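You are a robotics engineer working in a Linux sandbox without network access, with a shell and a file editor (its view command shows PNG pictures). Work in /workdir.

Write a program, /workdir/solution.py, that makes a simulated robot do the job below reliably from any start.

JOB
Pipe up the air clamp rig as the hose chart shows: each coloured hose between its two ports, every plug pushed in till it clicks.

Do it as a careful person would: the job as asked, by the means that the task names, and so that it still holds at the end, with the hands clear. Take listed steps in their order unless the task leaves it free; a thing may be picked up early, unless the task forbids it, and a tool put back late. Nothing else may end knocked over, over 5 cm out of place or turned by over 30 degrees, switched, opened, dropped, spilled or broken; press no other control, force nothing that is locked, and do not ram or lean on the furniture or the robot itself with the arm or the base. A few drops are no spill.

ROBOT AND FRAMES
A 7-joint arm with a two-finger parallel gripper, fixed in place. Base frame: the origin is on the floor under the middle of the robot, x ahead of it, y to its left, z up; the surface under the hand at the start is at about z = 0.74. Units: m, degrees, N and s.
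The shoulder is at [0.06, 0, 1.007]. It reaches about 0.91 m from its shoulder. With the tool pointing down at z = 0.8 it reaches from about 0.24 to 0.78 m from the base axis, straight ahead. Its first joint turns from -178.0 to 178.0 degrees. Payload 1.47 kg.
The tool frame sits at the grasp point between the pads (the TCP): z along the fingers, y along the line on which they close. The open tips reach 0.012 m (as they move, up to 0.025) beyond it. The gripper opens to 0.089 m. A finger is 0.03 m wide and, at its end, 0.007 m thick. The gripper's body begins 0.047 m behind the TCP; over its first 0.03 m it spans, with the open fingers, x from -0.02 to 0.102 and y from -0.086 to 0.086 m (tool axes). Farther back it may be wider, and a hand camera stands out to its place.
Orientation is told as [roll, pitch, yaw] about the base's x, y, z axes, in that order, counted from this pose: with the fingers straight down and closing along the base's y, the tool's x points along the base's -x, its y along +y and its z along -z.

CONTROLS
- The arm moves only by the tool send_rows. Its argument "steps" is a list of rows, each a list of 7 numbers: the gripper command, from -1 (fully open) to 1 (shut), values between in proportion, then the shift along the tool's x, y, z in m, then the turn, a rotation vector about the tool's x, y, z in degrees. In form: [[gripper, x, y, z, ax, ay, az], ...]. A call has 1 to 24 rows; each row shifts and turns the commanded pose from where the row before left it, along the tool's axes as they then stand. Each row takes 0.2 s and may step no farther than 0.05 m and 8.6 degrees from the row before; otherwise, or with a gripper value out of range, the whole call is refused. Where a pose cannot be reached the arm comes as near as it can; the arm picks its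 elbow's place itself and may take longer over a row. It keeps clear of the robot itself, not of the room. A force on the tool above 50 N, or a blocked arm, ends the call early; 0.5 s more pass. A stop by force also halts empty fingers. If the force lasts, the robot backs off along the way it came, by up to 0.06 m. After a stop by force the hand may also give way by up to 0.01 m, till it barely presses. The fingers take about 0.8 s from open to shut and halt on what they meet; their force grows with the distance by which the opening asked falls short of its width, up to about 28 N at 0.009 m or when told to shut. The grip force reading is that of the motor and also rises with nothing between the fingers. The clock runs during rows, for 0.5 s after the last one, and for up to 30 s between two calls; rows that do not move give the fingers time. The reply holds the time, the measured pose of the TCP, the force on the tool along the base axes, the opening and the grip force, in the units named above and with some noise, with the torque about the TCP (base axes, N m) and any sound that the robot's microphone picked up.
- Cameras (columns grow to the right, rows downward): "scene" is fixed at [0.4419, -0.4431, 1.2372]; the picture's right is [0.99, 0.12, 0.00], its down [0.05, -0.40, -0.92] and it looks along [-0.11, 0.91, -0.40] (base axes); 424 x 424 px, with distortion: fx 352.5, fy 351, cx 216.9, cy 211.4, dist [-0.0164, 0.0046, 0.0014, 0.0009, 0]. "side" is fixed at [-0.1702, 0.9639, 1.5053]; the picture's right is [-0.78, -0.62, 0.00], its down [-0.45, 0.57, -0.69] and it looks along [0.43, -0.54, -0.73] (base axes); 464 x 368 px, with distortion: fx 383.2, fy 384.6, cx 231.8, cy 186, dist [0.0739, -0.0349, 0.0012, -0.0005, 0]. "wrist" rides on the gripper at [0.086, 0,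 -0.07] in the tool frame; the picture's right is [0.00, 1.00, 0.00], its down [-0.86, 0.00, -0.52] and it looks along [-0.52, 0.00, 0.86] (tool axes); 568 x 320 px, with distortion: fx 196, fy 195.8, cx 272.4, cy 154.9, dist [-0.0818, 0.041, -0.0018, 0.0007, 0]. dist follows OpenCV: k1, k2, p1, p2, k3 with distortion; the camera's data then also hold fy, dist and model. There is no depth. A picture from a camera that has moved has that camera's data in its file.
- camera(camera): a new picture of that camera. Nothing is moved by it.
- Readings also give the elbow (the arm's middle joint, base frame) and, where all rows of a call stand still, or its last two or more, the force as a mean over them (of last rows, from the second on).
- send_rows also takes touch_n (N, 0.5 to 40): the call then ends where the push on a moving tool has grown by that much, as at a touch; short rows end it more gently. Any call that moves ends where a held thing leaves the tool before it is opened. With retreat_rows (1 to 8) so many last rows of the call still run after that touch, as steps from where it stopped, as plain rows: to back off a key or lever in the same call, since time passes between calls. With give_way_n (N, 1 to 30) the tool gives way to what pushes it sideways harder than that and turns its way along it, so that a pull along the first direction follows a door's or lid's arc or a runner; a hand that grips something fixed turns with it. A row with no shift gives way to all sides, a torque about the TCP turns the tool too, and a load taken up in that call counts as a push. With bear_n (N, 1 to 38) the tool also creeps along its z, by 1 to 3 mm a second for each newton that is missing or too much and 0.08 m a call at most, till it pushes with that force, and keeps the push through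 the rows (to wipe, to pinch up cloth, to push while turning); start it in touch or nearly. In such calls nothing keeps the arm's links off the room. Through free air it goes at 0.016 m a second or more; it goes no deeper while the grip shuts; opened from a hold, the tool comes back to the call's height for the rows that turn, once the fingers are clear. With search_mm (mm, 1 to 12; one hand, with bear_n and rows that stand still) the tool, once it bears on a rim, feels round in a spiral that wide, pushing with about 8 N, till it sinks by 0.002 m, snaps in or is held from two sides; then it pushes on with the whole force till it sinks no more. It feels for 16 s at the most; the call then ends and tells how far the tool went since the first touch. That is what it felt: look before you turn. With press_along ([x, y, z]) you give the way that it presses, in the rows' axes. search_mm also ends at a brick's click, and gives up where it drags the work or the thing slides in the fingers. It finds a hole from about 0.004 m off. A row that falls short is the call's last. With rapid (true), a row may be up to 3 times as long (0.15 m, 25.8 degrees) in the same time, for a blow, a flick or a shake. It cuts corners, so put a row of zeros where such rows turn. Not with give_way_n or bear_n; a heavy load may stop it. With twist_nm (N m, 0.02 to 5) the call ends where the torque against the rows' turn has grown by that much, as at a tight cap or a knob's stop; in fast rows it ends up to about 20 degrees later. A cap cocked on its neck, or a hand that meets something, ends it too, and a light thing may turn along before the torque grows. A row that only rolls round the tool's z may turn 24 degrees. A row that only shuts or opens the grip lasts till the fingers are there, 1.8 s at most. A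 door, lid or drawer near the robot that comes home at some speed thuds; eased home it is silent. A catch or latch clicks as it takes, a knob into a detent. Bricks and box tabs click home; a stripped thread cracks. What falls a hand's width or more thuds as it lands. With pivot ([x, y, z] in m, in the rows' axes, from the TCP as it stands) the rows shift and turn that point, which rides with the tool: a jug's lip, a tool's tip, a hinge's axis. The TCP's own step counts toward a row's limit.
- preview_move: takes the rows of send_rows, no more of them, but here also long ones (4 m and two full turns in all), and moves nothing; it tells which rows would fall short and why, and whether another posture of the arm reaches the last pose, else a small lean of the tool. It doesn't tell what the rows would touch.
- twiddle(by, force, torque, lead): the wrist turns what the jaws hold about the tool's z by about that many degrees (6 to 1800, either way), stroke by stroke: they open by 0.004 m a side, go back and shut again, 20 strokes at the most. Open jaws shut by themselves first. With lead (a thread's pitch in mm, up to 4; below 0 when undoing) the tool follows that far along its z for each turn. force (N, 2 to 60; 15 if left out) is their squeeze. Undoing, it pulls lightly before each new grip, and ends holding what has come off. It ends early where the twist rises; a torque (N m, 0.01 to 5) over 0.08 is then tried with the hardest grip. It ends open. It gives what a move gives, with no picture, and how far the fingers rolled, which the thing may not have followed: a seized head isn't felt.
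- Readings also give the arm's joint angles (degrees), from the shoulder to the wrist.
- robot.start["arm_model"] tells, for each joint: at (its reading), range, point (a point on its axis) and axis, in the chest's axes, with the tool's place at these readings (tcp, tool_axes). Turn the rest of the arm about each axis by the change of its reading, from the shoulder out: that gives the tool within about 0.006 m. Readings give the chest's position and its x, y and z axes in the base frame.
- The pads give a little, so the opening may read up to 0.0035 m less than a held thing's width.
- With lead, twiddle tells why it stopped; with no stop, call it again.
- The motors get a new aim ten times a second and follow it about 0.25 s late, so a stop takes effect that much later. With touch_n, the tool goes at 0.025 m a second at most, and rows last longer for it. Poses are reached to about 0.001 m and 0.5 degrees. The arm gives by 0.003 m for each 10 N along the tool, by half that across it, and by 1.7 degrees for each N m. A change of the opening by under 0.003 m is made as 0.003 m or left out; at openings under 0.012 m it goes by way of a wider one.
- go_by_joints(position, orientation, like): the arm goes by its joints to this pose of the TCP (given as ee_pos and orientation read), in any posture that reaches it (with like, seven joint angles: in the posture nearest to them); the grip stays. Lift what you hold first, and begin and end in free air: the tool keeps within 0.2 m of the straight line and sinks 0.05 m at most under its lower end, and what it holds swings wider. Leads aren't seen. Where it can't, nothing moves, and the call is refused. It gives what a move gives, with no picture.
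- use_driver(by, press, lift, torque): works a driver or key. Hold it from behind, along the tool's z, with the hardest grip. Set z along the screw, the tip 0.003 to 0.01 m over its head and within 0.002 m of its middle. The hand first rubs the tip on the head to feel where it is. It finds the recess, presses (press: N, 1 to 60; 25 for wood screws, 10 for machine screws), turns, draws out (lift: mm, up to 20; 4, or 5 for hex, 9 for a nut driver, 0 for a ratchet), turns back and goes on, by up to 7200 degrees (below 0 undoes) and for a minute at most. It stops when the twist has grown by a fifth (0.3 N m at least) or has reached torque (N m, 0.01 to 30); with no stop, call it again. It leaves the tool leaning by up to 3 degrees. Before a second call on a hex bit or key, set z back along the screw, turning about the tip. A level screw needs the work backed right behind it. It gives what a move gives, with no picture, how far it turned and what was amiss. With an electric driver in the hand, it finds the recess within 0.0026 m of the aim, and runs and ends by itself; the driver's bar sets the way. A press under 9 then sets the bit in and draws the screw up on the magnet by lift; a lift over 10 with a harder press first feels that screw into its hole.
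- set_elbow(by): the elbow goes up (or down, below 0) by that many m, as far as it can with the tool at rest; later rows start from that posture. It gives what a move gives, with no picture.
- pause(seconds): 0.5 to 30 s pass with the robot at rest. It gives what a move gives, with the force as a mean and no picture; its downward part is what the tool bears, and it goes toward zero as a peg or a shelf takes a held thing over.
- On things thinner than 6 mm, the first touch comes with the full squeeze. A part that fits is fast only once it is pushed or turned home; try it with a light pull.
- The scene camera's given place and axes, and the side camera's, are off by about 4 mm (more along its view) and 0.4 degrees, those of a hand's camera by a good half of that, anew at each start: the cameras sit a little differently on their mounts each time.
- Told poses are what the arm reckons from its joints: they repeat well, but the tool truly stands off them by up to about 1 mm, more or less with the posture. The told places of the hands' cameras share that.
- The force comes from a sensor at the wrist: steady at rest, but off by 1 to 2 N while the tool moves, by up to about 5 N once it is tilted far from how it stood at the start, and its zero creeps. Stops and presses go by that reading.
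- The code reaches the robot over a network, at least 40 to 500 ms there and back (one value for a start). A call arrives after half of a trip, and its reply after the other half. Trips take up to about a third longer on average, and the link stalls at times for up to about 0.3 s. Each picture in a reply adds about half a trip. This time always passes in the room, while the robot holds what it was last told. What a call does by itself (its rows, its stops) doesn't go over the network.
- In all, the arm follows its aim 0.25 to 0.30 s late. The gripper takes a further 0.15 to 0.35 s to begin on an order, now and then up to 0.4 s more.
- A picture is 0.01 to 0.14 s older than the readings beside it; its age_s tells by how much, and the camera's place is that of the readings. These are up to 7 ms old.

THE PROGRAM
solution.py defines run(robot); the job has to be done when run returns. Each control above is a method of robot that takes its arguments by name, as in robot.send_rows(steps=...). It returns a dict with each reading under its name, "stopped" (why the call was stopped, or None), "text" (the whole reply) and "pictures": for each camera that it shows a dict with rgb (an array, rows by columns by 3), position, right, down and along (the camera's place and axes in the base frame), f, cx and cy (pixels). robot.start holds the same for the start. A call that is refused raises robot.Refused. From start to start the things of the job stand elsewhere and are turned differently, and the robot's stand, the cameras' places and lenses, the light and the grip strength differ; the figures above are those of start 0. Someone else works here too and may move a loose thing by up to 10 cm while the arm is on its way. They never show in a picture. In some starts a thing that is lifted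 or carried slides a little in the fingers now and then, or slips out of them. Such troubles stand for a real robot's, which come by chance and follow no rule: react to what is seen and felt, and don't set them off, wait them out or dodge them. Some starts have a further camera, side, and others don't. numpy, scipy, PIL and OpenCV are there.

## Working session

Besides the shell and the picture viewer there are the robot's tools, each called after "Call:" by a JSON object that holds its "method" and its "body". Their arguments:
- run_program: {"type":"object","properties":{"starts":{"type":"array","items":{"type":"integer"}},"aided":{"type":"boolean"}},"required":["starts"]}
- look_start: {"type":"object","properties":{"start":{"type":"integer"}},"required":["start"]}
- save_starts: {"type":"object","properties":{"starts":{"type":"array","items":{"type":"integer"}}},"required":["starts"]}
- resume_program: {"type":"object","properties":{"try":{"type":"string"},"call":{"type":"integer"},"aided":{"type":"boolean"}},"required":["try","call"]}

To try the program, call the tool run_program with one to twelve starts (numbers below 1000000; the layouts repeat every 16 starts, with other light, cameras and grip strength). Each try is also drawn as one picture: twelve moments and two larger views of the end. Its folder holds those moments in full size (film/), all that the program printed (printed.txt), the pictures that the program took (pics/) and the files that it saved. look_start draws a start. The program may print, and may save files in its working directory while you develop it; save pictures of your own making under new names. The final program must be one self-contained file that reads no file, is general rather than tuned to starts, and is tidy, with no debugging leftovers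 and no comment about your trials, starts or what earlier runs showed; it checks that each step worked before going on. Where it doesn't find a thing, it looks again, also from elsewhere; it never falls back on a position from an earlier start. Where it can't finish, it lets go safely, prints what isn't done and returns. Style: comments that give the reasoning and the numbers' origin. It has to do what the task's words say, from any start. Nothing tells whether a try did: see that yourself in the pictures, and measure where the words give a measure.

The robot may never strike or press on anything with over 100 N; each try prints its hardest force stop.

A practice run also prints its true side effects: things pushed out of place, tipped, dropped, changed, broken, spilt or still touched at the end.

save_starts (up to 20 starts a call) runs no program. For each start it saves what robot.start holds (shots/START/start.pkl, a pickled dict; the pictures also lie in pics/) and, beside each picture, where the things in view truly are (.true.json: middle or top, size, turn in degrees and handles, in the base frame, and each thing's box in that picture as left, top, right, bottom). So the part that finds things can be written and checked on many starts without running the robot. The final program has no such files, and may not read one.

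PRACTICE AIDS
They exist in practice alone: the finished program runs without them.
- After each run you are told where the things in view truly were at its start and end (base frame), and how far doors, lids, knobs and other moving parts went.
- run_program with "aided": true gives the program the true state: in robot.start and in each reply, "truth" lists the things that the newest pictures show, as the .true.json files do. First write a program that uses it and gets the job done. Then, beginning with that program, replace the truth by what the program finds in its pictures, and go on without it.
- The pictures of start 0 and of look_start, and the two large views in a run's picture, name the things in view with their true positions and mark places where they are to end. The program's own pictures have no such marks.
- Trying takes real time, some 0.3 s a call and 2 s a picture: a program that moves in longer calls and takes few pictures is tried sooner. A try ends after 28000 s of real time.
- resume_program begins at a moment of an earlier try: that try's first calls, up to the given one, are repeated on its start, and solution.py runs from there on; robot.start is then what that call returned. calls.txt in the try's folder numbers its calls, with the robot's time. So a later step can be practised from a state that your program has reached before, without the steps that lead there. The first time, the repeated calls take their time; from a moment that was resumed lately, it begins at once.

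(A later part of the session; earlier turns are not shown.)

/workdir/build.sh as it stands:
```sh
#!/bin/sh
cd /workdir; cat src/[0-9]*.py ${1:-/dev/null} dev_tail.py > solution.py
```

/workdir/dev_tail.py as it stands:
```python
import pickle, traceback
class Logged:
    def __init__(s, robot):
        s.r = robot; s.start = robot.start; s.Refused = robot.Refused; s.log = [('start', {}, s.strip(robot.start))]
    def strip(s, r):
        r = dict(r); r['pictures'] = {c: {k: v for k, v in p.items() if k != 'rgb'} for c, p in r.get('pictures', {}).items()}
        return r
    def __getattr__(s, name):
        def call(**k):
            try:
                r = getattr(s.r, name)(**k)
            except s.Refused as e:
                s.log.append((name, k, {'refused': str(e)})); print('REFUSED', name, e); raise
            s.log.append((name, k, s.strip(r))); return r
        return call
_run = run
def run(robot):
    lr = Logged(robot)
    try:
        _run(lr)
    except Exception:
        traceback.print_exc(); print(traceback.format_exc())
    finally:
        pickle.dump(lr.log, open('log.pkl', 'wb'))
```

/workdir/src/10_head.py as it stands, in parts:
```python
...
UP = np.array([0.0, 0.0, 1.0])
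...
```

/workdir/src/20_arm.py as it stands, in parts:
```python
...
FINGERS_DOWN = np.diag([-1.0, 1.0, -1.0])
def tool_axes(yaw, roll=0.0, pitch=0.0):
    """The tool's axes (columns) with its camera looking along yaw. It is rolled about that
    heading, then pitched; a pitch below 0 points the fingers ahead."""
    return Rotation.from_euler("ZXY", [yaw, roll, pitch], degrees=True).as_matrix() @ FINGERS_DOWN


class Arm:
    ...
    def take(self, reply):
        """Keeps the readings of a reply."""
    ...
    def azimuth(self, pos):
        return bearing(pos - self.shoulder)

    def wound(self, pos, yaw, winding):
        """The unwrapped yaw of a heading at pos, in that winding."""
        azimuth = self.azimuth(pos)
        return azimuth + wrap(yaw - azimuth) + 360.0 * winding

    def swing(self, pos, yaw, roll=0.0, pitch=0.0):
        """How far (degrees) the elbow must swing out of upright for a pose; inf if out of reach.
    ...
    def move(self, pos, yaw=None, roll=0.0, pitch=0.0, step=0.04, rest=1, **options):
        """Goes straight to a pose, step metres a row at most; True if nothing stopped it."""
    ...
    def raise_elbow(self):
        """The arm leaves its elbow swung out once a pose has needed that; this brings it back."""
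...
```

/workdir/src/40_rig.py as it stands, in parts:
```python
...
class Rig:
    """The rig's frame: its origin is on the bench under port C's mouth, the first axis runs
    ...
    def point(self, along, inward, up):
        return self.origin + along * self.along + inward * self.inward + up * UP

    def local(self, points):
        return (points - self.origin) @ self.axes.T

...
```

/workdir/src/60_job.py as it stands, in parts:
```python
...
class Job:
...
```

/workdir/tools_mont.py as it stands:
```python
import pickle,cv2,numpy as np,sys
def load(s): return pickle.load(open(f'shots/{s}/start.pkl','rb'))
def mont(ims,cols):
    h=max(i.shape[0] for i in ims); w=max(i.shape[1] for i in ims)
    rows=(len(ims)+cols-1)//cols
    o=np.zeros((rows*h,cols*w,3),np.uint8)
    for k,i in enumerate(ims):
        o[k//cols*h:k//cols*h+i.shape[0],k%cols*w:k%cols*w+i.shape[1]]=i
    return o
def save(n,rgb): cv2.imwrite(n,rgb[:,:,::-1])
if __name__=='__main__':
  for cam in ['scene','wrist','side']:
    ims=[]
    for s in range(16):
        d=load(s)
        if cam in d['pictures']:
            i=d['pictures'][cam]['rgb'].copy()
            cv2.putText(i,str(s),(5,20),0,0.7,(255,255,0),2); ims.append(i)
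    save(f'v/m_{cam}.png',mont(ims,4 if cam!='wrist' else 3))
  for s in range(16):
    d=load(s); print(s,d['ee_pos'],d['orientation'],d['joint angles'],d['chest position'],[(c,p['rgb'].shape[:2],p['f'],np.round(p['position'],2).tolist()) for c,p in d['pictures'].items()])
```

```bash
cd /workdir && head -c 9000 runs/007_start14/printed.txt
```

```text
fine [0.4501 0.505  0.7393] 44.84 [-2.3  0.6 -0.3 -0.3 -0.3 -1.7] 45 0.11050923446475734
== red VALVE B [-185, -60, 8] yaw 8 tilt 90 | other [-276, -72, 8] yaw 8 tilt 90
  plan 0 0 0
  down True [ 153.2 -136.9  141.6] gap 0.0 j [175.0, -65.0, -91.0, 92.0, -65.0, 88.0, -135.0]
  lift 0.05 [-185, -60, 8] yaw 8 tilt 90 | other [-276, -72, 8] yaw 8 tilt 90 [ 0.   0.  -0.1]
  lift 0.1 [-185, -60, 8] yaw 8 tilt 90 | other [-276, -72, 8] yaw 8 tilt 90 [ 0.  -0.1  0. ]
  lift 0.15 [-185, -60, 8] yaw 8 tilt 90 | other [-276, -72, 8] yaw 8 tilt 90 [-0.1  0.   0.1]
  front [-185, -60, 8] yaw 8 tilt 90 | other [-276, -72, 8] yaw 8 tilt 90 [0.  0.  0.2] j [176.0, -66.0, -90.0, 92.0, -66.0, 88.0, -135.0]
  touch True -22.8 [-0.07051364 -0.07090717  0.1       ] 
   push -21.8 [ 0.  -0.1  0. ] 
   push -20.3 [-0.  -0.2 -0. ] 
   push -19.7 [-0.2 -0.2  0. ] 
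   push -17.9 [ 0.  -0.1 -0. ] 
   push -16.4 [ 0.1 -0.   0.1] 
   push -16.1 [ 0.1 -0.1  0. ] 
   push -14.7 [ 0.  -0.2  0. ] 
   push -13.1 [ 0.  -0.2  0.2] 
   push -11.5 [-0.1 -0.2  0. ] 
   push -11.0 [-0.  -0.1 -0.1] 
== red CLAMP 1 [-276, -72, 8] yaw 8 tilt 90 | other [-185, -60, 8] yaw 8 tilt 90
  plan 11 0 15
  down True [ 223.5 -192.3  141.8] gap 0.0 j [175.0, -64.0, -91.0, 92.0, -65.0, 88.0, -135.0]
  lift 0.07 [-276, -72, 8] yaw 8 tilt 90 | other [-185, -60, 8] yaw 8 tilt 90 [0.2 0.  0.1]
  front [-276, -72, 8] yaw 8 tilt 90 | other [-185, -60, 8] yaw 8 tilt 90 [ 0.   0.  -0.1] j [175.0, -64.0, -92.0, 93.0, -64.0, 86.0, -135.0]
  touch True -24.7 [0.28284162 0.00078705 0.        ] 
   push -23.3 [ 0.2 -0.   0. ] 
   push -22.2 [ 0.2 -0.1 -0. ] 
   push -20.6 [ 0.1 -0.1 -0. ] 
   push -20.2 [-0.1 -0.1  0. ] 
   push -18.8 [ 0.1 -0.2  0. ] 
   push -17.5 [ 0.2 -0.1  0.1] 
   push -15.8 [ 0.1 -0.1 -0. ] 
   push -14.5 [ 0.1 -0.1  0. ] 
   push -13.8 [ 0.2 -0.1  0. ] 
   push -12.7 [ 0.1  0.  -0.1] 
== blue VALVE A [-288, -189, 8] yaw -30 tilt 90 | other [-368, -143, 8] yaw -30 tilt 90
  plan 0 0 0
  down True [ 306.1 -121.8  139. ] gap 0.0 j [175.0, -66.0, -90.0, 94.0, -66.0, 88.0, -130.0]
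  lift 0.05 [-288, -189, 8] yaw -30 tilt 90 | other [-368, -143, 8] yaw -30 tilt 90 [ 0.1 -0.2  0. ]
  lift 0.1 [-288, -189, 8] yaw -30 tilt 90 | other [-368, -143, 8] yaw -30 tilt 90 [ 0.2 -0.2 -0.1]
  lift 0.15 [-288, -189, 8] yaw -30 tilt 90 | other [-368, -143, 8] yaw -30 tilt 90 [ 0.1 -0.2 -0.1]
  front [-288, -189, 8] yaw -30 tilt 90 | other [-368, -143, 8] yaw -30 tilt 90 [ 0.2 -0.1  0. ] j [176.0, -65.0, -90.0, 96.0, -65.0, 87.0, -128.0]
  touch True -36.2 [ 0.07130069 -0.21193445 -0.1       ] 
   push -35.0 [ 0.2 -0.1 -0. ] 
   push -33.1 [ 0.3 -0.  -0.1] 
   push -32.1 [ 0.1 -0.1 -0. ] 
   push -30.6 [ 0.2 -0.  -0. ] 
   push -29.2 [ 0.1 -0.1 -0. ] 
   push -27.4 [ 0.1 -0.2  0. ] 
   push -26.3 [ 0.2 -0.1  0.1] 
   push -24.8 [ 0.1 -0.1  0. ] 
   push -24.5 [0.2 0.  0. ] 
   push -22.9 [ 0.1 -0.1  0. ] 
== blue CLAMP 2 [-368, -143, 8] yaw -30 tilt 90 | other [-288, -189, 8] yaw -30 tilt 90
  plan 0 0 0
  down True [ 343.4 -214.   141.9] gap 0.0 j [176.0, -66.0, -90.0, 92.0, -66.0, 89.0, -134.0]
  lift 0.07 [-368, -143, 8] yaw -30 tilt 90 | other [-288, -189, 8] yaw -30 tilt 90 [ 0.5 -0.3  0. ]
  front [-368, -143, 8] yaw -30 tilt 90 | other [-288, -189, 8] yaw -30 tilt 90 [ 0.2 -0.2  0. ] j [175.0, -66.0, -90.0, 93.0, -66.0, 88.0, -133.0]
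  touch True -26.2 [ 0.28323514 -0.14063376  0.1       ] 
   push -24.7 [ 0.4 -0.1  0. ] 
   push -23.3 [ 0.2 -0.1 -0.1] 
   push -21.8 [ 0.3 -0.   0. ] 
   push -20.3 [ 0.3 -0.1  0. ] 
   push -19.7 [ 0.2 -0.1 -0. ] 
   push -18.2 [ 0.2 -0.1 -0.1] 
   push -16.9 [ 0.2 -0.1 -0.2] 
   push -15.6 [ 0.3 -0.1 -0.1] 
   push -14.0 [ 0.3 -0.1  0. ] 
   push -13.6 [ 0.3 -0.1 -0. ] 
== black VALVE P [338, -67, 8] yaw 24 tilt 90 | other [421, -30, 8] yaw 24 tilt 90
  plan 13 -1 0
  down True [-0.7  0.7  0.5] gap 0.0148 j [54.0, 53.0, -46.0, 89.0, 43.0, 57.0, 106.0]
  lift 0.05 [339, -68, 58] yaw 24 tilt 90 | other [424, -29, 9] yaw 24 tilt 90 [-0.05 -0.33 -0.27]
  lift 0.1 [338, -67, 108] yaw 24 tilt 90 | other [429, -27, 9] yaw 16 tilt 90 [-0.03 -0.38 -0.5 ]
  lift 0.15 [337, -68, 158] yaw 24 tilt 90 | other [429, -25, 9] yaw 3 tilt 85 [-0.1  -0.35 -0.56]
  front [98, -49, 46] yaw 0 tilt 94 | other [277, -91, 8] yaw -37 tilt 90 [ 0.18 -0.23 -0.55] j [87.0, 46.0, -54.0, 100.0, 44.0, 57.0, 152.0]
  touch False 1.0 [ 0.21508266 -1.06006578 -0.2       ] 
   push 1.1 [-0.4 -8.9  1.6] 
   push 5.2 [-0.4 -7.9  0.2] 
   push 8.0 [ 0.1 -6.4 -0.3] 
   push 8.5 [ -0.4 -12.1   1.9] 
   push 9.2 [ -1.  -17.6   3.6] 
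   push 10.4 [ -1.9 -23.8   6. ] 
   push 11.2 [ -2.3 -29.    7.9] 
   push 13.4 [ -2.3 -30.8   8.5] 
   push 16.2 [ -2.7 -32.3   8.7] snap
== black REGULATOR OUT [277, -91, 9] yaw -37 tilt 90 | other [99, -10, 45] yaw 0 tilt 92
  plan 30 -1 0
  down True [ 0.1  0.1 -0.2] gap 0.0148 j [68.0, 47.0, -50.0, 103.0, 45.0, 52.0, 169.0]
  lift 0.07 [277, -90, 78] yaw -37 tilt 90 | other [99, -10, 45] yaw 0 tilt 92 [-0.1  -0.48 -0.29]
  front [364, -46, 45] yaw 0 tilt 90 | other [99, -10, 46] yaw 0 tilt 92 [ 0.01 -0.08 -0.44] j [48.0, 52.0, -43.0, 80.0, 38.0, 62.0, 134.0]
  touch False 6.0 [ 0.90801976  4.03305097 -1.4       ] 
   push 6.2 [-1.6 -3.3  1.2] 
   push 7.3 [-2.2 -6.9  2.2] 
   push 8.1 [ -4.8 -14.1   5. ] 
   push 8.7 [ -6.7 -19.1   7.3] 
   push 9.8 [ -7.8 -24.4   8.9] 
   push 10.7 [ -9.5 -29.6   9.5] 
   push 13.8 [ -9.1 -29.4   8.4] 
   push 15.6 [-10.3 -32.3   9.7] snap
== yellow EJECTOR 4 [7, -109, 8] yaw 7 tilt 90 | other [-84, -121, 8] yaw 7 tilt 90
  plan 8 -1 0
  down True [-0.1  0.3 -0. ] gap 0.0148 j [74.0, 29.0, -21.0, 117.0, 17.0, 37.0, 169.0]
  lift 0.05 [6, -109, 58] yaw 7 tilt 90 | other [-85, -121, 9] yaw 7 tilt 90 [-0.13 -0.42 -0.29]
  lift 0.1 [7, -110, 109] yaw 7 tilt 90 | other [-91, -121, 8] yaw 14 tilt 90 [ 0.06 -0.51 -0.55]
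  lift 0.15 [7, -109, 158] yaw 7 tilt 90 | other [-92, -120, 9] yaw 25 tilt 87 [-0.08 -0.54 -0.41]
  front [244, -48, 47] yaw 0 tilt 90 | other [65, -129, 9] yaw 50 tilt 88 [ 0.19 -0.27 -0.53] j [53.0, 38.0, -29.0, 96.0, 22.0, 51.0, 150.0]
  touch False 7.3 [ 1.47055478  5.16599154 -2.7       ] 
   push 7.3 [ 0.4 -0.7  0.1] 
   push 7.7 [-1.  -8.1  3.1] 
   push 8.7 [ -2.3 -14.3   5.7] 
   push 9.5 [ -4.  -19.8   8.6] 
   push 13.6 [ -4.  -21.8   8.3] snap
== yellow VALVE C [65, -129, 9] yaw 49 tilt 88 | other [244, -10, 46] yaw 0 tilt 91
  plan 10 -1 15
  down False [ 0.4 -0.   5. ] gap 0.0148 j [60.0, 24.0, -14.0, 122.0, 10.0, 36.0, 125.0]
  lift 0.07 [65, -128, 73] yaw 49 tilt 88 | other [244, -10, 46] yaw 0 tilt 91 [-0.07 -0.47 -0.37]
  front [-2, -49, 40] yaw 0 tilt 87 | other [244, -10, 46] yaw 0 tilt 91 [ 0.24 -0.46 -0.53] j [60.0, 33.0, -13.0, 102.0, 30.0, 50.0, 163.0]
  touch False -0.1 [ 0.49595665 -0.35217468 -0.5       ] 
   push 2.9 [ 0.5 -1.3 -2.3] 
   push 3.2 [ 1.3 -7.7  0. ] 
   push 3.3 [  1.6 -13.7   2.6] 
   push 3.5 [  2.5 -22.1   5.9] 
   push 4.2 [  2.3 -27.3   6.4] 
   push 5.6 [  2.1 -29.9   4.6] 
   push 6.2 [  2.1 -33.5   5.1] 
   push 8.0 [  1.8 -35.5   3.5] 
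   push 10.1 [  1.1 -35.6   1.3] 
   push 17.2 [  1.2 -24.6  -2.4] 
== green VALVE D [64, -42, 8] yaw 15 tilt 90 | other [156, -21, 8] yaw 14 tilt 90
  plan 9 -1 15
  down False [-0.5  0.5 13.7] gap 0.0 j [71.0, 38.0, -28.0, 100.0, 24.0, 47.0, 151.0]
  lift 0.05 [67, -41, 8] yaw 14 tilt 90 | other [156, -21, 8] yaw 14 tilt 90 [-0.17 -0.45 -0.28]
  lift 0.1 [67, -41, 8] yaw 14 tilt 90 | other [156, -21, 8] yaw 14 tilt 90 [-0.1  -0.4  -0.13]
  lift 0.15 [67, -41, 8] yaw 14 tilt 90 | other [156, -21, 8] yaw 14 tilt 90 [-0.12 -0.35 -0.25]
  front [67, -41, 8] yaw 14 tilt 90 | other [156, -21, 8] yaw 14 tilt 90 [-0.1  -0.36 -0.38] j [65.0, 35.0, -26.0, 101.0, 37.0, 54.0, 154.0]
  touch True 10.2 [ 0.28441572 -0.56489618 -0.2       ] 
   push 12.8 [ 0.3 -0.5 -0.2] 
   push 16.0 [ 0.2 -0.4 -0.2] 
   push 19.6 [ 0.2 -0.4 -0.2] 
   push 19.6 [ 0.  -6.4  2. ] 
   push 19.8 [  0.1 -15.3   5.2] 
   push 19.9 [  0.4 -23.5   8.3] 
   push 19.9 [  0.7 -32.   11.4] 
   push 19.9 [  0.5 -38.6  14.2] 
== green EJECTOR 3 [156, -21, 8] yaw 14 tilt 90 | other [67, -41, 8] yaw 14 tilt 90
  plan 0 -1 0
  down True [-0.2 -0.2  0.1] gap 0.0148 j [58.0, 43.0, -25.0, 94.0, 23.0, 48.0, 145.0]
  lift 0.07 [154, -21, 78] yaw 14 tilt 90 | other [67, -41, 8] yaw 15 tilt 90 [-0.11 -0.65 -0.42]
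  front [179, -47, 45] yaw 0 tilt 90 | other [67, -42, 9] yaw 17 tilt 91 [ 0.37 -0.29 -0.68] j [60.0, 36.0, -29.0, 100.0, 22.0, 50.0, 156.0]
  touch True 7.5 [-1.46347131 -7.7115661   2.8       ] 
   push 8.5 [ -1.6 -13.1   5.6] 
   push 9.6 [ -2.7 -18.7   7.9] 
   push 13.5 [ -2.7 -16.8   7.1] snap
blue ['[-368, -143, 8] yaw -30 tilt 90', '[-288, -189, 8] yaw -30 tilt 90']
red ['[-276, -72, 8] yaw 8 tilt 90', '[-185, -60, 8] yaw 8 tilt 90']
yellow ['[43, -32, 10] yaw 30 tilt 86', '[243, -9, 46] yaw -1 tilt 91']
green ['[68, -41, 8] yaw 16 tilt 90', '[179, -10, 46] yaw 0 tilt 90']
black ['[100, -9, 46] yaw 1 tilt 91', '[363, -9, 46] yaw -1 tilt 91']
```

View /workdir/runs/007_start14/film.png

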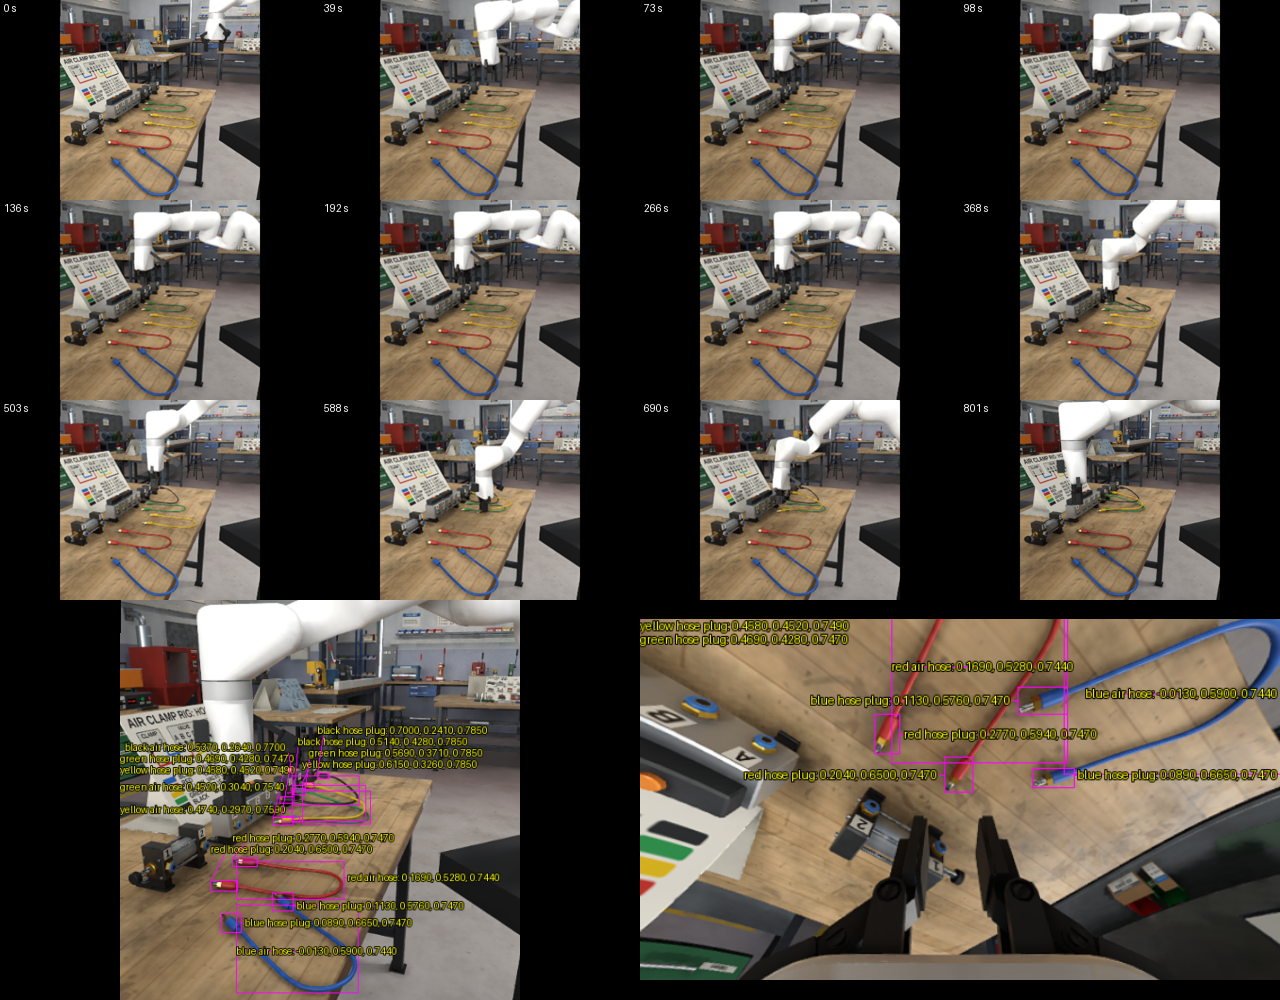

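```bash
cd /workdir && python -c "
import pickle,numpy as np
log=pickle.load(open('runs/007_start14/log.pkl','rb'))
m=log[0][2]['arm_model']; print({k:np.round(v,3).tolist() for k,v in m.items() if not isinstance(v,str)})
for i,(n,k,r) in enumerate(log[:330]):
    if 'joint angles' in r and (i<60 or 255<i<300):
        print(i,n,len(k.get('steps',[])),round(r['time']),np.round(r['ee_pos'],2),np.round(r['orientation']),np.round(r['joint angles']).astype(int),np.round(r['elbow'],2),[x[:90] for x in r['text'].split('\n') if 'reach' in x or 'allow' in x][:1])
"; sed -n 1,5p runs/007_start14/calls.txt
```

```text
1 1.3 s send_rows
2 1.8 s camera
3 4.3 s send_rows
4 4.8 s camera
5 8.3 s send_rowsTraceback (most recent call last):
  File "<string>", line 4, in <module>
    m=log[0][2]['arm_model']; print({k:np.round(v,3).tolist() for k,v in m.items() if not isinstance(v,str)})
                                       ~~~~~~~~^^^^^
    return _wrapfunc(a, 'round', decimals=decimals, out=out)
    return _wrapit(obj, method, *args, **kwds)
    result = getattr(arr, method)(*args, **kwds)
numpy._core._exceptions._UFuncOutputCastingError: Cannot cast ufunc 'multiply' output from dtype('float64') to dtype('bool') with casting rule 'same_kind'
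```

```bash
cd /workdir && python -c "
import pickle,numpy as np
log=pickle.load(open('runs/007_start14/log.pkl','rb'))
m=log[0][2]['arm_model']; print(m)
for i,(n,k,r) in enumerate(log[:330]):
    if 'joint angles' in r and (i<50 or 255<i<290):
        print(i,n,len(k.get('steps',[])),round(r['time']),np.round(r['ee_pos'],2),np.round(r['orientation']),np.round(r['joint angles']).astype(int),np.round(r['elbow'],2),[x[:60] for x in r['text'].split('\n') if 'reach' in x or 'allow' in x][:1])
"
```

```text
{'at': [81.61, -35.5, -59.83, 119.93, -30.52, 81.3, -147.72], 'range': [[-175.0, 175.0], [-116.0, 118.0], [-175.0, 175.0], [-3.0, 181.0], [-175.0, 175.0], [-95.0, 178.0], [-175.0, 175.0]], 'point': [[0.06, 0.0, 0.0], [0.06, 0.0, 0.0], [0.0352, -0.1683, 0.2385], [0.0832, -0.1537, 0.2539], [0.399, -0.0006, 0.2673], [0.399, -0.0006, 0.2673], [0.463, 0.0399, 0.1701]], 'axis': [[0.0, 0.0, 1.0], [-0.9893, 0.146, 0.0], [-0.0848, -0.5744, 0.8142], [-0.3945, 0.7697, 0.502], [0.8352, 0.5281, -0.1534], [-0.5344, 0.8452, 0.0002], [-0.0019, -0.001, -1.0]], 'slides': [False, False, False, False, False, False, False], 'tcp': [0.4627, 0.0398, 0.0204], 'tool_axes': [[-1.0, -0.0004, 0.002], [-0.0004, 1.0, -0.001], [-0.0019, -0.001, -1.0]]}
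0 start 0 0 [0.46 0.04 1.03] [-0.  0.  0.] [  82  -36  -60  120  -30   81 -148] [ 0.08 -0.15  1.26] []
1 send_rows 2 1 [0.5  0.04 1.01] [ 0.  0. -2.] [  89  -29  -70  116  -28   77 -149] [ 0.11 -0.13  1.27] ["joints allow a turn about the tool's z of: [340.0, -50.0]"]
3 send_rows 6 4 [ 0.48 -0.15  1.01] [  0.  -0. -28.] [  68  -35  -71  116  -34   79 -144] [ 0.05 -0.16  1.26] ["joints allow a turn about the tool's z of: [340.0, -50.0]"]
5 send_rows 11 8 [0.44 0.22 1.01] [ 0.  0. 23.] [ 104  -19  -65  117  -18   72 -157] [ 0.12 -0.06  1.29] ["joints allow a turn about the tool's z of: [340.0, -50.0]"]
7 send_rows 6 11 [0.57 0.24 0.87] [ 0.  0. 18.] [ 157  -40 -120  100  -39   63 -147] [ 0.27 -0.04  1.21] ["joints allow a turn about the tool's z of: [330.0, -40.0]"]
9 send_rows 5 14 [0.46 0.35 0.87] [-0.  0. 33.] [ 165  -38 -114  108  -40   62 -145] [ 0.26 -0.    1.22] ["joints allow a turn about the tool's z of: [320.0, -40.0]"]
11 send_rows 5 17 [0.46 0.37 0.86] [ 0. -0.  5.] [ 170  -38 -117  106  -39   61 -116] [0.26 0.01 1.22] ["joints allow a turn about the tool's z of: [290.0, -70.0]"]
13 send_rows 8 20 [0.41 0.42 0.86] [ 0.  9. 34.] [ 175  -70  -92   92  -63   93 -128] [0.34 0.03 1.1 ] ['out of reach, approached as far as the arm can: row 6 (row 6']
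15 send_rows 6 23 [0.36 0.46 0.87] [  0. -15.  45.] [ 168  -68  -90  114  -82   74 -120] [ 0.34 -0.    1.12] ["joints allow a turn about the tool's z of: [300.0, -50.0]"]
17 send_rows 8 26 [0.35 0.48 0.87] [ -0. -10.  33.] [ 176  -66  -91  108  -77   78 -110] [0.33 0.03 1.13] ['out of reach, approached as far as the arm can: row 3 (row 3']
19 send_rows 7 28 [0.35 0.48 0.87] [ -0. -10.  33.] [ 176  -65  -92  108  -77   77 -110] [0.33 0.03 1.13] ['out of reach, approached as far as the arm can: row 1 (row 1']
21 send_rows 6 30 [0.35 0.48 0.87] [ -0. -10.  33.] [ 176  -65  -92  108  -77   77 -110] [0.33 0.03 1.13] ['out of reach, approached as far as the arm can: row 1 (row 1']
23 send_rows 3 32 [0.35 0.48 0.93] [  0. -10.  33.] [ 175  -61  -86  105  -71   82 -113] [0.32 0.03 1.15] ["joints allow a turn about the tool's z of: [290.0, -60.0]"]
24 send_rows 1 34 [0.35 0.48 0.93] [  0. -10.  33.] [ 175  -61  -86  105  -71   82 -113] [0.32 0.03 1.15] ["joints allow a turn about the tool's z of: [290.0, -60.0]"]
25 send_rows 8 36 [0.34 0.48 0.93] [  0. -10.  34.] [ 175  -52  -92  106  -62   74 -115] [0.3  0.03 1.19] ['out of reach, approached as far as the arm can: row 1 (row 1']
27 send_rows 5 39 [0.31 0.36 0.94] [ 0.  8. 45.] [ 159  -55  -81  114  -48   89 -132] [ 0.3  -0.04  1.18] ["joints allow a turn about the tool's z of: [340.0, -50.0]"]
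29 send_rows 8 42 [0.5  0.17 0.94] [ 0.  8. 14.] [ 132  -58  -83  107  -52   92 -134] [ 0.26 -0.15  1.17] ["joints allow a turn about the tool's z of: [340.0, -50.0]"]
31 send_rows 5 45 [0.62 0.25 0.91] [-0.  0. 16.] [ 157  -62  -98   80  -62   88 -141] [ 0.32 -0.05  1.14] ["joints allow a turn about the tool's z of: [330.0, -30.0]"]
33 send_rows 5 48 [0.52 0.36 0.91] [ 0. -0. 30.] [ 165  -61  -95   89  -62   86 -138] [ 0.32 -0.02  1.14] ["joints allow a turn about the tool's z of: [320.0, -40.0]"]
35 send_rows 5 51 [0.43 0.44 0.91] [ 0. -0. 42.] [ 175  -63  -92   91  -63   87 -137] [0.32 0.03 1.14] ['out of reach, approached as far as the arm can: row 4 (row 4']
37 send_rows 5 53 [0.43 0.44 0.91] [ 0. -0. 42.] [ 175  -63  -92   92  -63   87 -136] [0.32 0.03 1.14] ['out of reach, approached as far as the arm can: row 1 (row 1']
39 send_rows 8 55 [0.43 0.45 0.91] [ 0. -0. 42.] [ 176  -65  -91   91  -65   89 -136] [0.33 0.03 1.13] ['out of reach, approached as far as the arm can: row 1 (row 1']
42 send_rows 7 58 [0.43 0.45 0.91] [ 0. -0. 42.] [ 176  -64  -92   91  -64   88 -136] [0.33 0.03 1.13] ['out of reach, approached as far as the arm can: row 1 (row 1']
43 send_rows 7 59 [0.43 0.45 0.91] [ 0. -0. 42.] [ 176  -65  -91   91  -65   88 -136] [0.33 0.03 1.13] ['out of reach, approached as far as the arm can: row 1 (row 1']
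45 send_rows 8 61 [0.42 0.45 0.91] [ 0. -0. 42.] [ 176  -65  -91   92  -65   88 -136] [0.33 0.03 1.13] ['out of reach, approached as far as the arm can: row 1 (row 1']
46 send_rows 8 62 [0.42 0.45 0.91] [ 1. -0. 42.] [ 175  -65  -91   92  -65   88 -135] [0.33 0.03 1.13] ['out of reach, approached as far as the arm can: row 1 (row 1']
47 send_rows 1 64 [0.42 0.45 0.91] [ 1. -0. 42.] [ 175  -65  -91   92  -65   88 -135] [0.33 0.03 1.13] ["joints allow a turn about the tool's z of: [310.0, -40.0]"]
48 send_rows 12 65 [0.42 0.45 0.91] [ 1. -0. 42.] [ 175  -66  -90   92  -66   89 -135] [0.33 0.03 1.12] ['out of reach, approached as far as the arm can: row 1 (row 1']
257 send_rows 3 347 [0.64 0.21 0.79] [ 0. -0. 69.] [ 55  52 -47  89  42  59 107] [0.24 0.18 1.16] ["joints allow a turn about the tool's z of: [70.0, -330.0]"]
258 send_rows 2 349 [0.64 0.21 0.77] [ 0. -0. 69.] [ 54  53 -46  89  43  57 106] [0.24 0.19 1.15] ["joints allow a turn about the tool's z of: [80.0, -330.0]"]
259 send_rows 1 351 [0.64 0.21 0.77] [ 0. -0. 69.] [ 54  53 -46  89  43  57 106] [0.24 0.19 1.15] ["joints allow a turn about the tool's z of: [80.0, -330.0]"]
260 send_rows 5 353 [0.64 0.21 0.82] [-0.  0. 69.] [ 57  49 -50  88  41  62 107] [0.23 0.18 1.17] ["joints allow a turn about the tool's z of: [70.0, -330.0]"]
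262 send_rows 6 356 [0.64 0.21 0.87] [ 0.  0. 69.] [ 57  46 -52  86  38  67 110] [0.22 0.17 1.19] ["joints allow a turn about the tool's z of: [70.0, -310.0]"]
264 send_rows 6 359 [0.64 0.21 0.92] [ 0. -0. 69.] [ 57  42 -54  83  34  72 111] [0.21 0.16 1.2 ] ["joints allow a turn about the tool's z of: [70.0, -310.0]"]
267 send_rows 11 364 [0.48 0.39 0.92] [-0. -0. 45.] [ 91  37 -61  95  34  69 157] [0.1  0.2  1.22] ["joints allow a turn about the tool's z of: [30.0, -350.0]"]
268 send_rows 8 366 [0.48 0.39 0.8 ] [-0. -0. 45.] [ 87  46 -54 100  44  57 152] [0.11 0.23 1.19] ["joints allow a turn about the tool's z of: [30.0, -360.0]"]
271 send_rows 3 370 [0.49 0.41 0.8 ] [ 0.  0. 45.] [ 84  48 -52  95  44  59 152] [0.13 0.24 1.18] ["joints allow a turn about the tool's z of: [30.0, -360.0]"]
273 send_rows 5 372 [0.5  0.41 0.8 ] [ 0.  0. 45.] [ 82  49 -52  93  44  60 153] [0.13 0.24 1.17] ["joints allow a turn about the tool's z of: [30.0, -360.0]"]
274 send_rows 3 374 [0.5  0.41 0.8 ] [ 0.  0. 45.] [ 82  50 -51  92  43  61 153] [0.13 0.24 1.17] ["joints allow a turn about the tool's z of: [30.0, -360.0]"]
275 send_rows 3 376 [0.5  0.41 0.8 ] [ 0.  0. 45.] [ 82  50 -51  91  44  61 153] [0.14 0.24 1.17] ["joints allow a turn about the tool's z of: [30.0, -360.0]"]
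276 send_rows 3 377 [0.5  0.42 0.8 ] [ 0.  0. 45.] [ 81  51 -51  90  43  61 154] [0.14 0.24 1.17] ["joints allow a turn about the tool's z of: [30.0, -360.0]"]
277 send_rows 3 379 [0.5  0.42 0.8 ] [ 0.  1. 45.] [ 81  51 -51  89  43  62 154] [0.14 0.24 1.16] ["joints allow a turn about the tool's z of: [30.0, -360.0]"]
278 send_rows 3 381 [0.5  0.42 0.8 ] [ 0.  1. 45.] [ 80  51 -51  89  43  62 154] [0.14 0.24 1.16] ["joints allow a turn about the tool's z of: [30.0, -360.0]"]
279 send_rows 3 382 [0.5  0.42 0.8 ] [ 0.  2. 45.] [ 80  52 -50  88  43  63 154] [0.14 0.24 1.16] ["joints allow a turn about the tool's z of: [30.0, -360.0]"]
280 send_rows 3 384 [0.5  0.42 0.8 ] [ 0.  2. 45.] [ 80  52 -50  87  43  64 154] [0.15 0.24 1.16] ["joints allow a turn about the tool's z of: [30.0, -360.0]"]
281 send_rows 3 386 [0.51 0.42 0.8 ] [ 0.  2. 45.] [ 79  52 -50  86  43  64 155] [0.15 0.24 1.16] ["joints allow a turn about the tool's z of: [20.0, -360.0]"]
282 send_rows 3 388 [0.51 0.42 0.8 ] [ 0.  2. 45.] [ 78  53 -50  84  42  65 155] [0.15 0.24 1.16] ["joints allow a turn about the tool's z of: [20.0, -360.0]"]
283 send_rows 3 389 [0.51 0.42 0.8 ] [ 0.  1. 45.] [ 79  52 -50  86  43  63 155] [0.15 0.24 1.16] ["joints allow a turn about the tool's z of: [30.0, -360.0]"]
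285 send_rows 1 392 [0.51 0.42 0.8 ] [-0.  0. 45.] [ 80  52 -50  87  43  62 154] [0.14 0.24 1.16] ["joints allow a turn about the tool's z of: [30.0, -360.0]"]
286 send_rows 3 393 [0.51 0.42 0.86] [-0.  0. 45.] [ 81  47 -53  85  39  68 157] [0.14 0.23 1.18] ["joints allow a turn about the tool's z of: [20.0, -360.0]"]
287 send_rows 3 395 [0.5  0.41 0.9 ] [ 0.  0. 45.] [ 84  41 -56  88  36  70 157] [0.12 0.21 1.21] ["joints allow a turn about the tool's z of: [20.0, -360.0]"]
288 set_elbow 0 397 [0.5  0.41 0.9 ] [ 0.  0. 45.] [ 71  32 -35  90  20  65 166] [0.15 0.17 1.23] ['out of reach, approached as far as the arm can: row 1']
289 send_rows 12 400 [0.12 0.56 0.94] [ 0.  8. 92.] [ 98  26 -17  87   6  76 168] [0.05 0.17 1.25] ["joints allow a turn about the tool's z of: [10.0, -360.0]"]
```

```bash
cd /workdir && python -c "
from tools_mont import *
for s in range(16):
    d=load(s); print(s,d['ee_pos'],d['orientation'],d['joint angles'],d['chest position'],np.round(d['arm_model']['point'][1],3))
"
cat > exp3.py <<'EOF'
import time
def run(robot):
    job=Job(robot); arm=job.arm; rig=Rig(0.4495,0.5053,0.74,45)
    def show(t,t0): print(t,round(arm.reply['time']),round(time.time()-t0,1),(rig.local(arm.pos)*1e3).round(),round(arm.yaw),np.round(arm.reply['joint angles']).tolist(),arm.reply['stopped'])
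    def go(pos,yaw,roll=0,pitch=0):
        az=arm.azimuth(pos); t0=time.time()
        like=[az,20,0,100,0,65,float(np.clip(az-yaw-180,-172,172))]
        o=Rotation.from_matrix(tool_axes(yaw,roll,pitch)@FINGERS_DOWN).as_euler('xyz',degrees=True)
        try: arm.take(robot.go_by_joints(position=list(map(float,pos)),orientation=list(map(float,o)),like=like))
        except robot.Refused as e: print(e)
        show('go swing %.0f'%arm.swing(pos,yaw,roll,pitch),t0)
    show('start',time.time())
    go(arm.pos*[1,1,0]+1.05*UP,arm.azimuth(arm.pos)-20)
    print(arm.reply['text'])
    h=rig.point(0,-.18,.24)
    go(h,30); go(h,70-360); go(h,45-360); go(h,30)
    for u,n,z,t,w,r in [(-.31,-.04,.1,0,0,15),(0,-.04,.1,0,0,0),(.1,-.04,.1,0,0,0),(.18,-.04,.1,0,0,0),(0,-.1,.15,-10,0,0)]:
        p=rig.point(u,n,z); y=arm.wound(p,45+t,w); t0=time.time(); arm.move(p,y,r); show('row swing %.0f'%arm.swing(p,y,r),t0)
    go(arm.pos,arm.yaw)
    go(h,30); go(h,70-360)
    for u,n,z,t,w,r in [(.365,-.04,.1,0,-1,0),(.1,-.04,.1,0,-1,0),(0,-.04,.1,0,-1,0),(-.05,-.04,.1,0,-1,0),(.2,-.1,.15,10,-1,0)]:
        p=rig.point(u,n,z); y=arm.wound(p,45+t,w); t0=time.time(); arm.move(p,y,r); show('row swing %.0f'%arm.swing(p,y,r),t0)
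    arm.raise_elbow(); show('raise',t0)
    go(arm.pos,arm.yaw)
EOF
./build.sh exp3.py
```

```text
0 [0.4167, 0.2853, 1.0599] [0.0, 0.0, 0.0] [38.7, -4.5, -0.1, 106.6, 0.0, 77.8, -141.3] [0.0001, -0.0001, 1.007] [0.06 0.   0.  ]
1 [0.2651, 0.2645, 1.0295] [-0.1, 0.0, 0.0] [48.4, -28.2, 3.1, 133.2, 1.4, 75.1, -129.2] [-0.0, -0.0003, 1.007] [0.06 0.   0.  ]
2 [0.1852, 0.4172, 1.0587] [0.1, 0.0, 0.1] [72.5, -8.6, 0.7, 111.2, 0.1, 77.3, -106.9] [0.0, -0.0, 1.0072] [0.06 0.   0.  ]
3 [0.1678, 0.5051, 1.0367] [0.0, 0.0, -0.1] [77.0, 7.3, 1.0, 96.7, -0.1, 76.0, -101.9] [0.0001, 0.0001, 1.007] [0.06 0.   0.  ]
4 [0.2967, 0.3701, 1.0411] [0.0, 0.0, 0.0] [57.5, -7.8, -0.1, 113.2, 0.0, 74.5, -122.5] [-0.0, 0.0, 1.0069] [0.06 0.   0.  ]
5 [0.3953, 0.3125, 1.0705] [0.0, 0.0, 0.0] [42.9, -4.1, 0.1, 104.5, 0.0, 79.6, -137.1] [0.0001, -0.0001, 1.0071] [0.06 0.   0.  ]
6 [0.0036, 0.3864, 1.1015] [0.0, 0.0, -0.1] [95.5, -16.7, 2.3, 112.0, 0.7, 84.7, -82.3] [0.0001, 0.0, 1.0068] [0.06 0.   0.  ]
7 [0.3485, 0.397, 1.0809] [0.0, 0.0, 0.0] [52.1, 2.4, 2.0, 95.5, -0.1, 82.1, -125.9] [0.0, -0.0, 1.0072] [0.06 0.   0.  ]
8 [0.3704, 0.1274, 1.0422] [0.0, 0.0, 0.0] [67.1, -35.5, -34.0, 130.3, -19.2, 80.9, -138.5] [-0.0, 0.0, 1.0069] [0.06 0.   0.  ]
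9 [0.3856, 0.0653, 1.0806] [0.0, 0.0, 0.0] [77.4, -45.6, -42.9, 122.9, -29.1, 93.5, -137.5] [0.0, 0.0, 1.0071] [0.06 0.   0.  ]
10 [0.1495, 0.3856, 1.1036] [0.0, 0.0, 0.0] [76.4, -15.6, 0.4, 110.6, 0.1, 85.0, -103.2] [0.0001, 0.0, 1.007] [0.06 0.   0.  ]
11 [0.3863, 0.3283, 1.064] [0.0, 0.0, 0.0] [44.3, -3.2, 0.8, 104.6, 0.0, 78.6, -134.9] [-0.0001, 0.0001, 1.007] [0.06 0.   0.  ]
12 [0.3879, 0.1968, 1.0992] [-0.1, 0.0, 0.0] [57.4, -19.8, -21.3, 113.6, -7.2, 85.1, -142.2] [-0.0001, 0.0001, 1.0069] [0.06 0.   0.  ]
13 [0.316, 0.4302, 1.1035] [0.0, 0.0, 0.0] [56.6, 5.0, 2.8, 88.6, -0.3, 86.4, -120.6] [0.0001, 0.0001, 1.0069] [0.06 0.   0.  ]
14 [0.4628, 0.0398, 1.0272] [-0.1, 0.1, 0.0] [81.6, -35.5, -59.8, 119.9, -30.5, 81.3, -147.7] [-0.0001, -0.0003, 1.007] [0.06 0.   0.  ]
15 [0.1226, 0.3445, 1.0675] [0.0, 0.1, -0.2] [79.4, -25.0, 0.2, 124.6, 0.1, 80.4, -100.2] [0.0001, -0.0, 1.0073] [0.06 0.   0.  ]
```

Call:
{"method": "run_program", "body": {"starts": [14], "aided": true}}

```text
start 14: the program ran to its end; ended at 60 s after 20 calls; force stops 0; side effects: none; picture: runs/008_start14/film.png
truly, at the start (base frame, m): blue air hose middle [-0.013, 0.59, 0.744]; blue hose plug middle [0.089, 0.665, 0.747], turned -75.0 degrees; blue hose plug middle [0.113, 0.576, 0.747], turned -75.0 degrees; red air hose middle [0.169, 0.528, 0.744]; red hose plug middle [0.204, 0.65, 0.747], turned -37.0 degrees; red hose plug middle [0.277, 0.594, 0.747], turned -37.0 degrees; yellow air hose middle [0.269, 0.358, 0.744]; yellow hose plug middle [0.305, 0.479, 0.747], turned -38.0 degrees; yellow hose plug middle [0.378, 0.423, 0.747], turned -38.0 degrees; green air hose middle [0.444, 0.303, 0.744]; green hose plug middle [0.467, 0.428, 0.747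], turned -32.0 degrees; green hose plug middle [0.545, 0.38, 0.747], turned -32.0 degrees; black air hose middle [0.641, 0.091, 0.744]; black hose plug middle [0.641, 0.218, 0.747], turned -21.0 degrees; black hose plug middle [0.726, 0.185, 0.747], turned -21.0 degrees
truly, at the end (base frame, m): blue air hose middle [-0.013, 0.59, 0.744]; blue hose plug middle [0.089, 0.665, 0.747], turned -75.0 degrees; blue hose plug middle [0.113, 0.576, 0.747], turned -75.0 degrees; red air hose middle [0.169, 0.528, 0.744]; red hose plug middle [0.204, 0.65, 0.747], turned -37.0 degrees; red hose plug middle [0.277, 0.594, 0.747], turned -37.0 degrees; yellow air hose middle [0.269, 0.358, 0.744]; yellow hose plug middle [0.305, 0.479, 0.747], turned -38.0 degrees; yellow hose plug middle [0.378, 0.423, 0.747], turned -38.0 degrees; green air hose middle [0.444, 0.303, 0.744]; green hose plug middle [0.467, 0.428, 0.747], turned -32.0 degrees; green hose plug middle [0.545, 0.38, 0.747], turned -32.0 degrees; black air hose middle [0.641, 0.091, 0.744]; black hose plug middle [0.641, 0.218, 0.747], turned -21.0 degrees; black hose plug middle [0.726, 0.185, 0.747], turned -21.0 degrees; hose chart middle [0.691, 0.605, 0.873], turned -42.0 degrees
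start 0 0.0 [ 339. -320.  287.] 0 [82.0, -36.0, -60.0, 120.0, -30.0, 81.0, -148.0] None
go swing 0 2 0.8 [ 339. -320.  310.] -14 [37.0, -16.0, -27.0, 118.0, -8.0, 76.0, -153.0] None
time: 1.9
ee_pos: [0.4632, 0.0395, 1.0498]
orientation: [0.0, -0.1, -14.4]
wrist_force: [-0.1, -0.1, 0.1]
wrist_torque: [0.02, -0.02, 0.0]
finger_gap: 0.0887
grip_force: 0.0
joint angles: [37.0, -16.5, -27.2, 118.3, -7.8, 76.5, -153.1]
elbow: [0.044, -0.0421, 1.3007]
chest position: [-0.0001, -0.0003, 1.007]
chest axes: [[1.0, 0.0, 0.0], [0.0, 1.0, 0.0], [0.0, 0.0, 1.0]]
go swing 0 4 0.8 [  -1. -180.  240.] 30 [74.0, -2.0, -18.0, 117.0, -1.0, 65.0, -154.0] None
go swing 0 12 2.7 [   0. -180.  240.] -290 [39.0, -2.0, 16.0, 118.0, 1.0, 65.0, 165.0] None
REFUSED go_by_joints it found no way there; nothing moved
it found no way there; nothing moved
go swing 25 12 0.4 [   0. -180.  240.] -290 [39.0, -2.0, 16.0, 118.0, 1.0, 65.0, 165.0] None
go swing 0 19 2.8 [   0. -180.  240.] 30 [59.0, -2.0, -4.0, 117.0, 0.0, 65.0, -155.0] None
row swing 2 23 1.4 [-310.  -41.   98.] 45 [70.0, 51.0, 9.0, 65.0, 7.0, 57.0, -154.0] None
row swing 0 26 1.2 [  0. -40.  99.] 45 [54.0, 32.0, -1.0, 94.0, 1.0, 54.0, -173.0] None
row swing 13 28 0.9 [100. -40. 101.] 45 [30.0, 32.0, 15.0, 96.0, -10.0, 54.0, -176.0] None
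row swing 25 30 0.8 [180. -40. 100.] 45 [10.0, 37.0, 32.0, 93.0, -23.0, 57.0, -176.0] None
row swing 0 32 0.9 [  -0. -100.  150.] 35 [19.0, 22.0, 39.0, 107.0, -16.0, 57.0, -150.0] None
go swing 0 34 0.9 [ -0. -99. 150.] 35 [50.0, 18.0, 4.0, 107.0, -1.0, 55.0, -160.0] None
go swing 0 36 0.7 [   0. -180.  240.] 30 [69.0, -2.0, -14.0, 117.0, -1.0, 65.0, -154.0] None
go swing 0 44 2.7 [   0. -180.  240.] -290 [35.0, -2.0, 20.0, 118.0, 1.0, 65.0, 164.0] None
row swing 0 47 1.4 [364. -41. 100.] -315 [17.0, 44.0, 4.0, 74.0, -4.0, 62.0, 157.0] None
row swing 8 50 1.1 [100. -40. 101.] -315 [49.0, 31.0, -6.0, 96.0, 4.0, 53.0, 175.0] None
row swing 22 52 0.9 [ -0. -40. 100.] -315 [76.0, 36.0, -29.0, 94.0, 20.0, 56.0, 175.0] None
row swing 31 54 0.7 [-50. -40. 100.] -315 [88.0, 41.0, -40.0, 90.0, 29.0, 60.0, 175.0] None
row swing 0 57 1.0 [ 200. -101.  150.] -305 [73.0, 26.0, -46.0, 105.0, 22.0, 58.0, 143.0] None
raise 58 1.7 [ 200. -101.  150.] -305 [66.0, 23.0, -38.0, 106.0, 16.0, 57.0, 146.0] None
go swing 0 60 0.8 [ 200. -100.  150.] -305 [33.0, 19.0, -1.0, 106.0, 0.0, 55.0, 158.0] None
```

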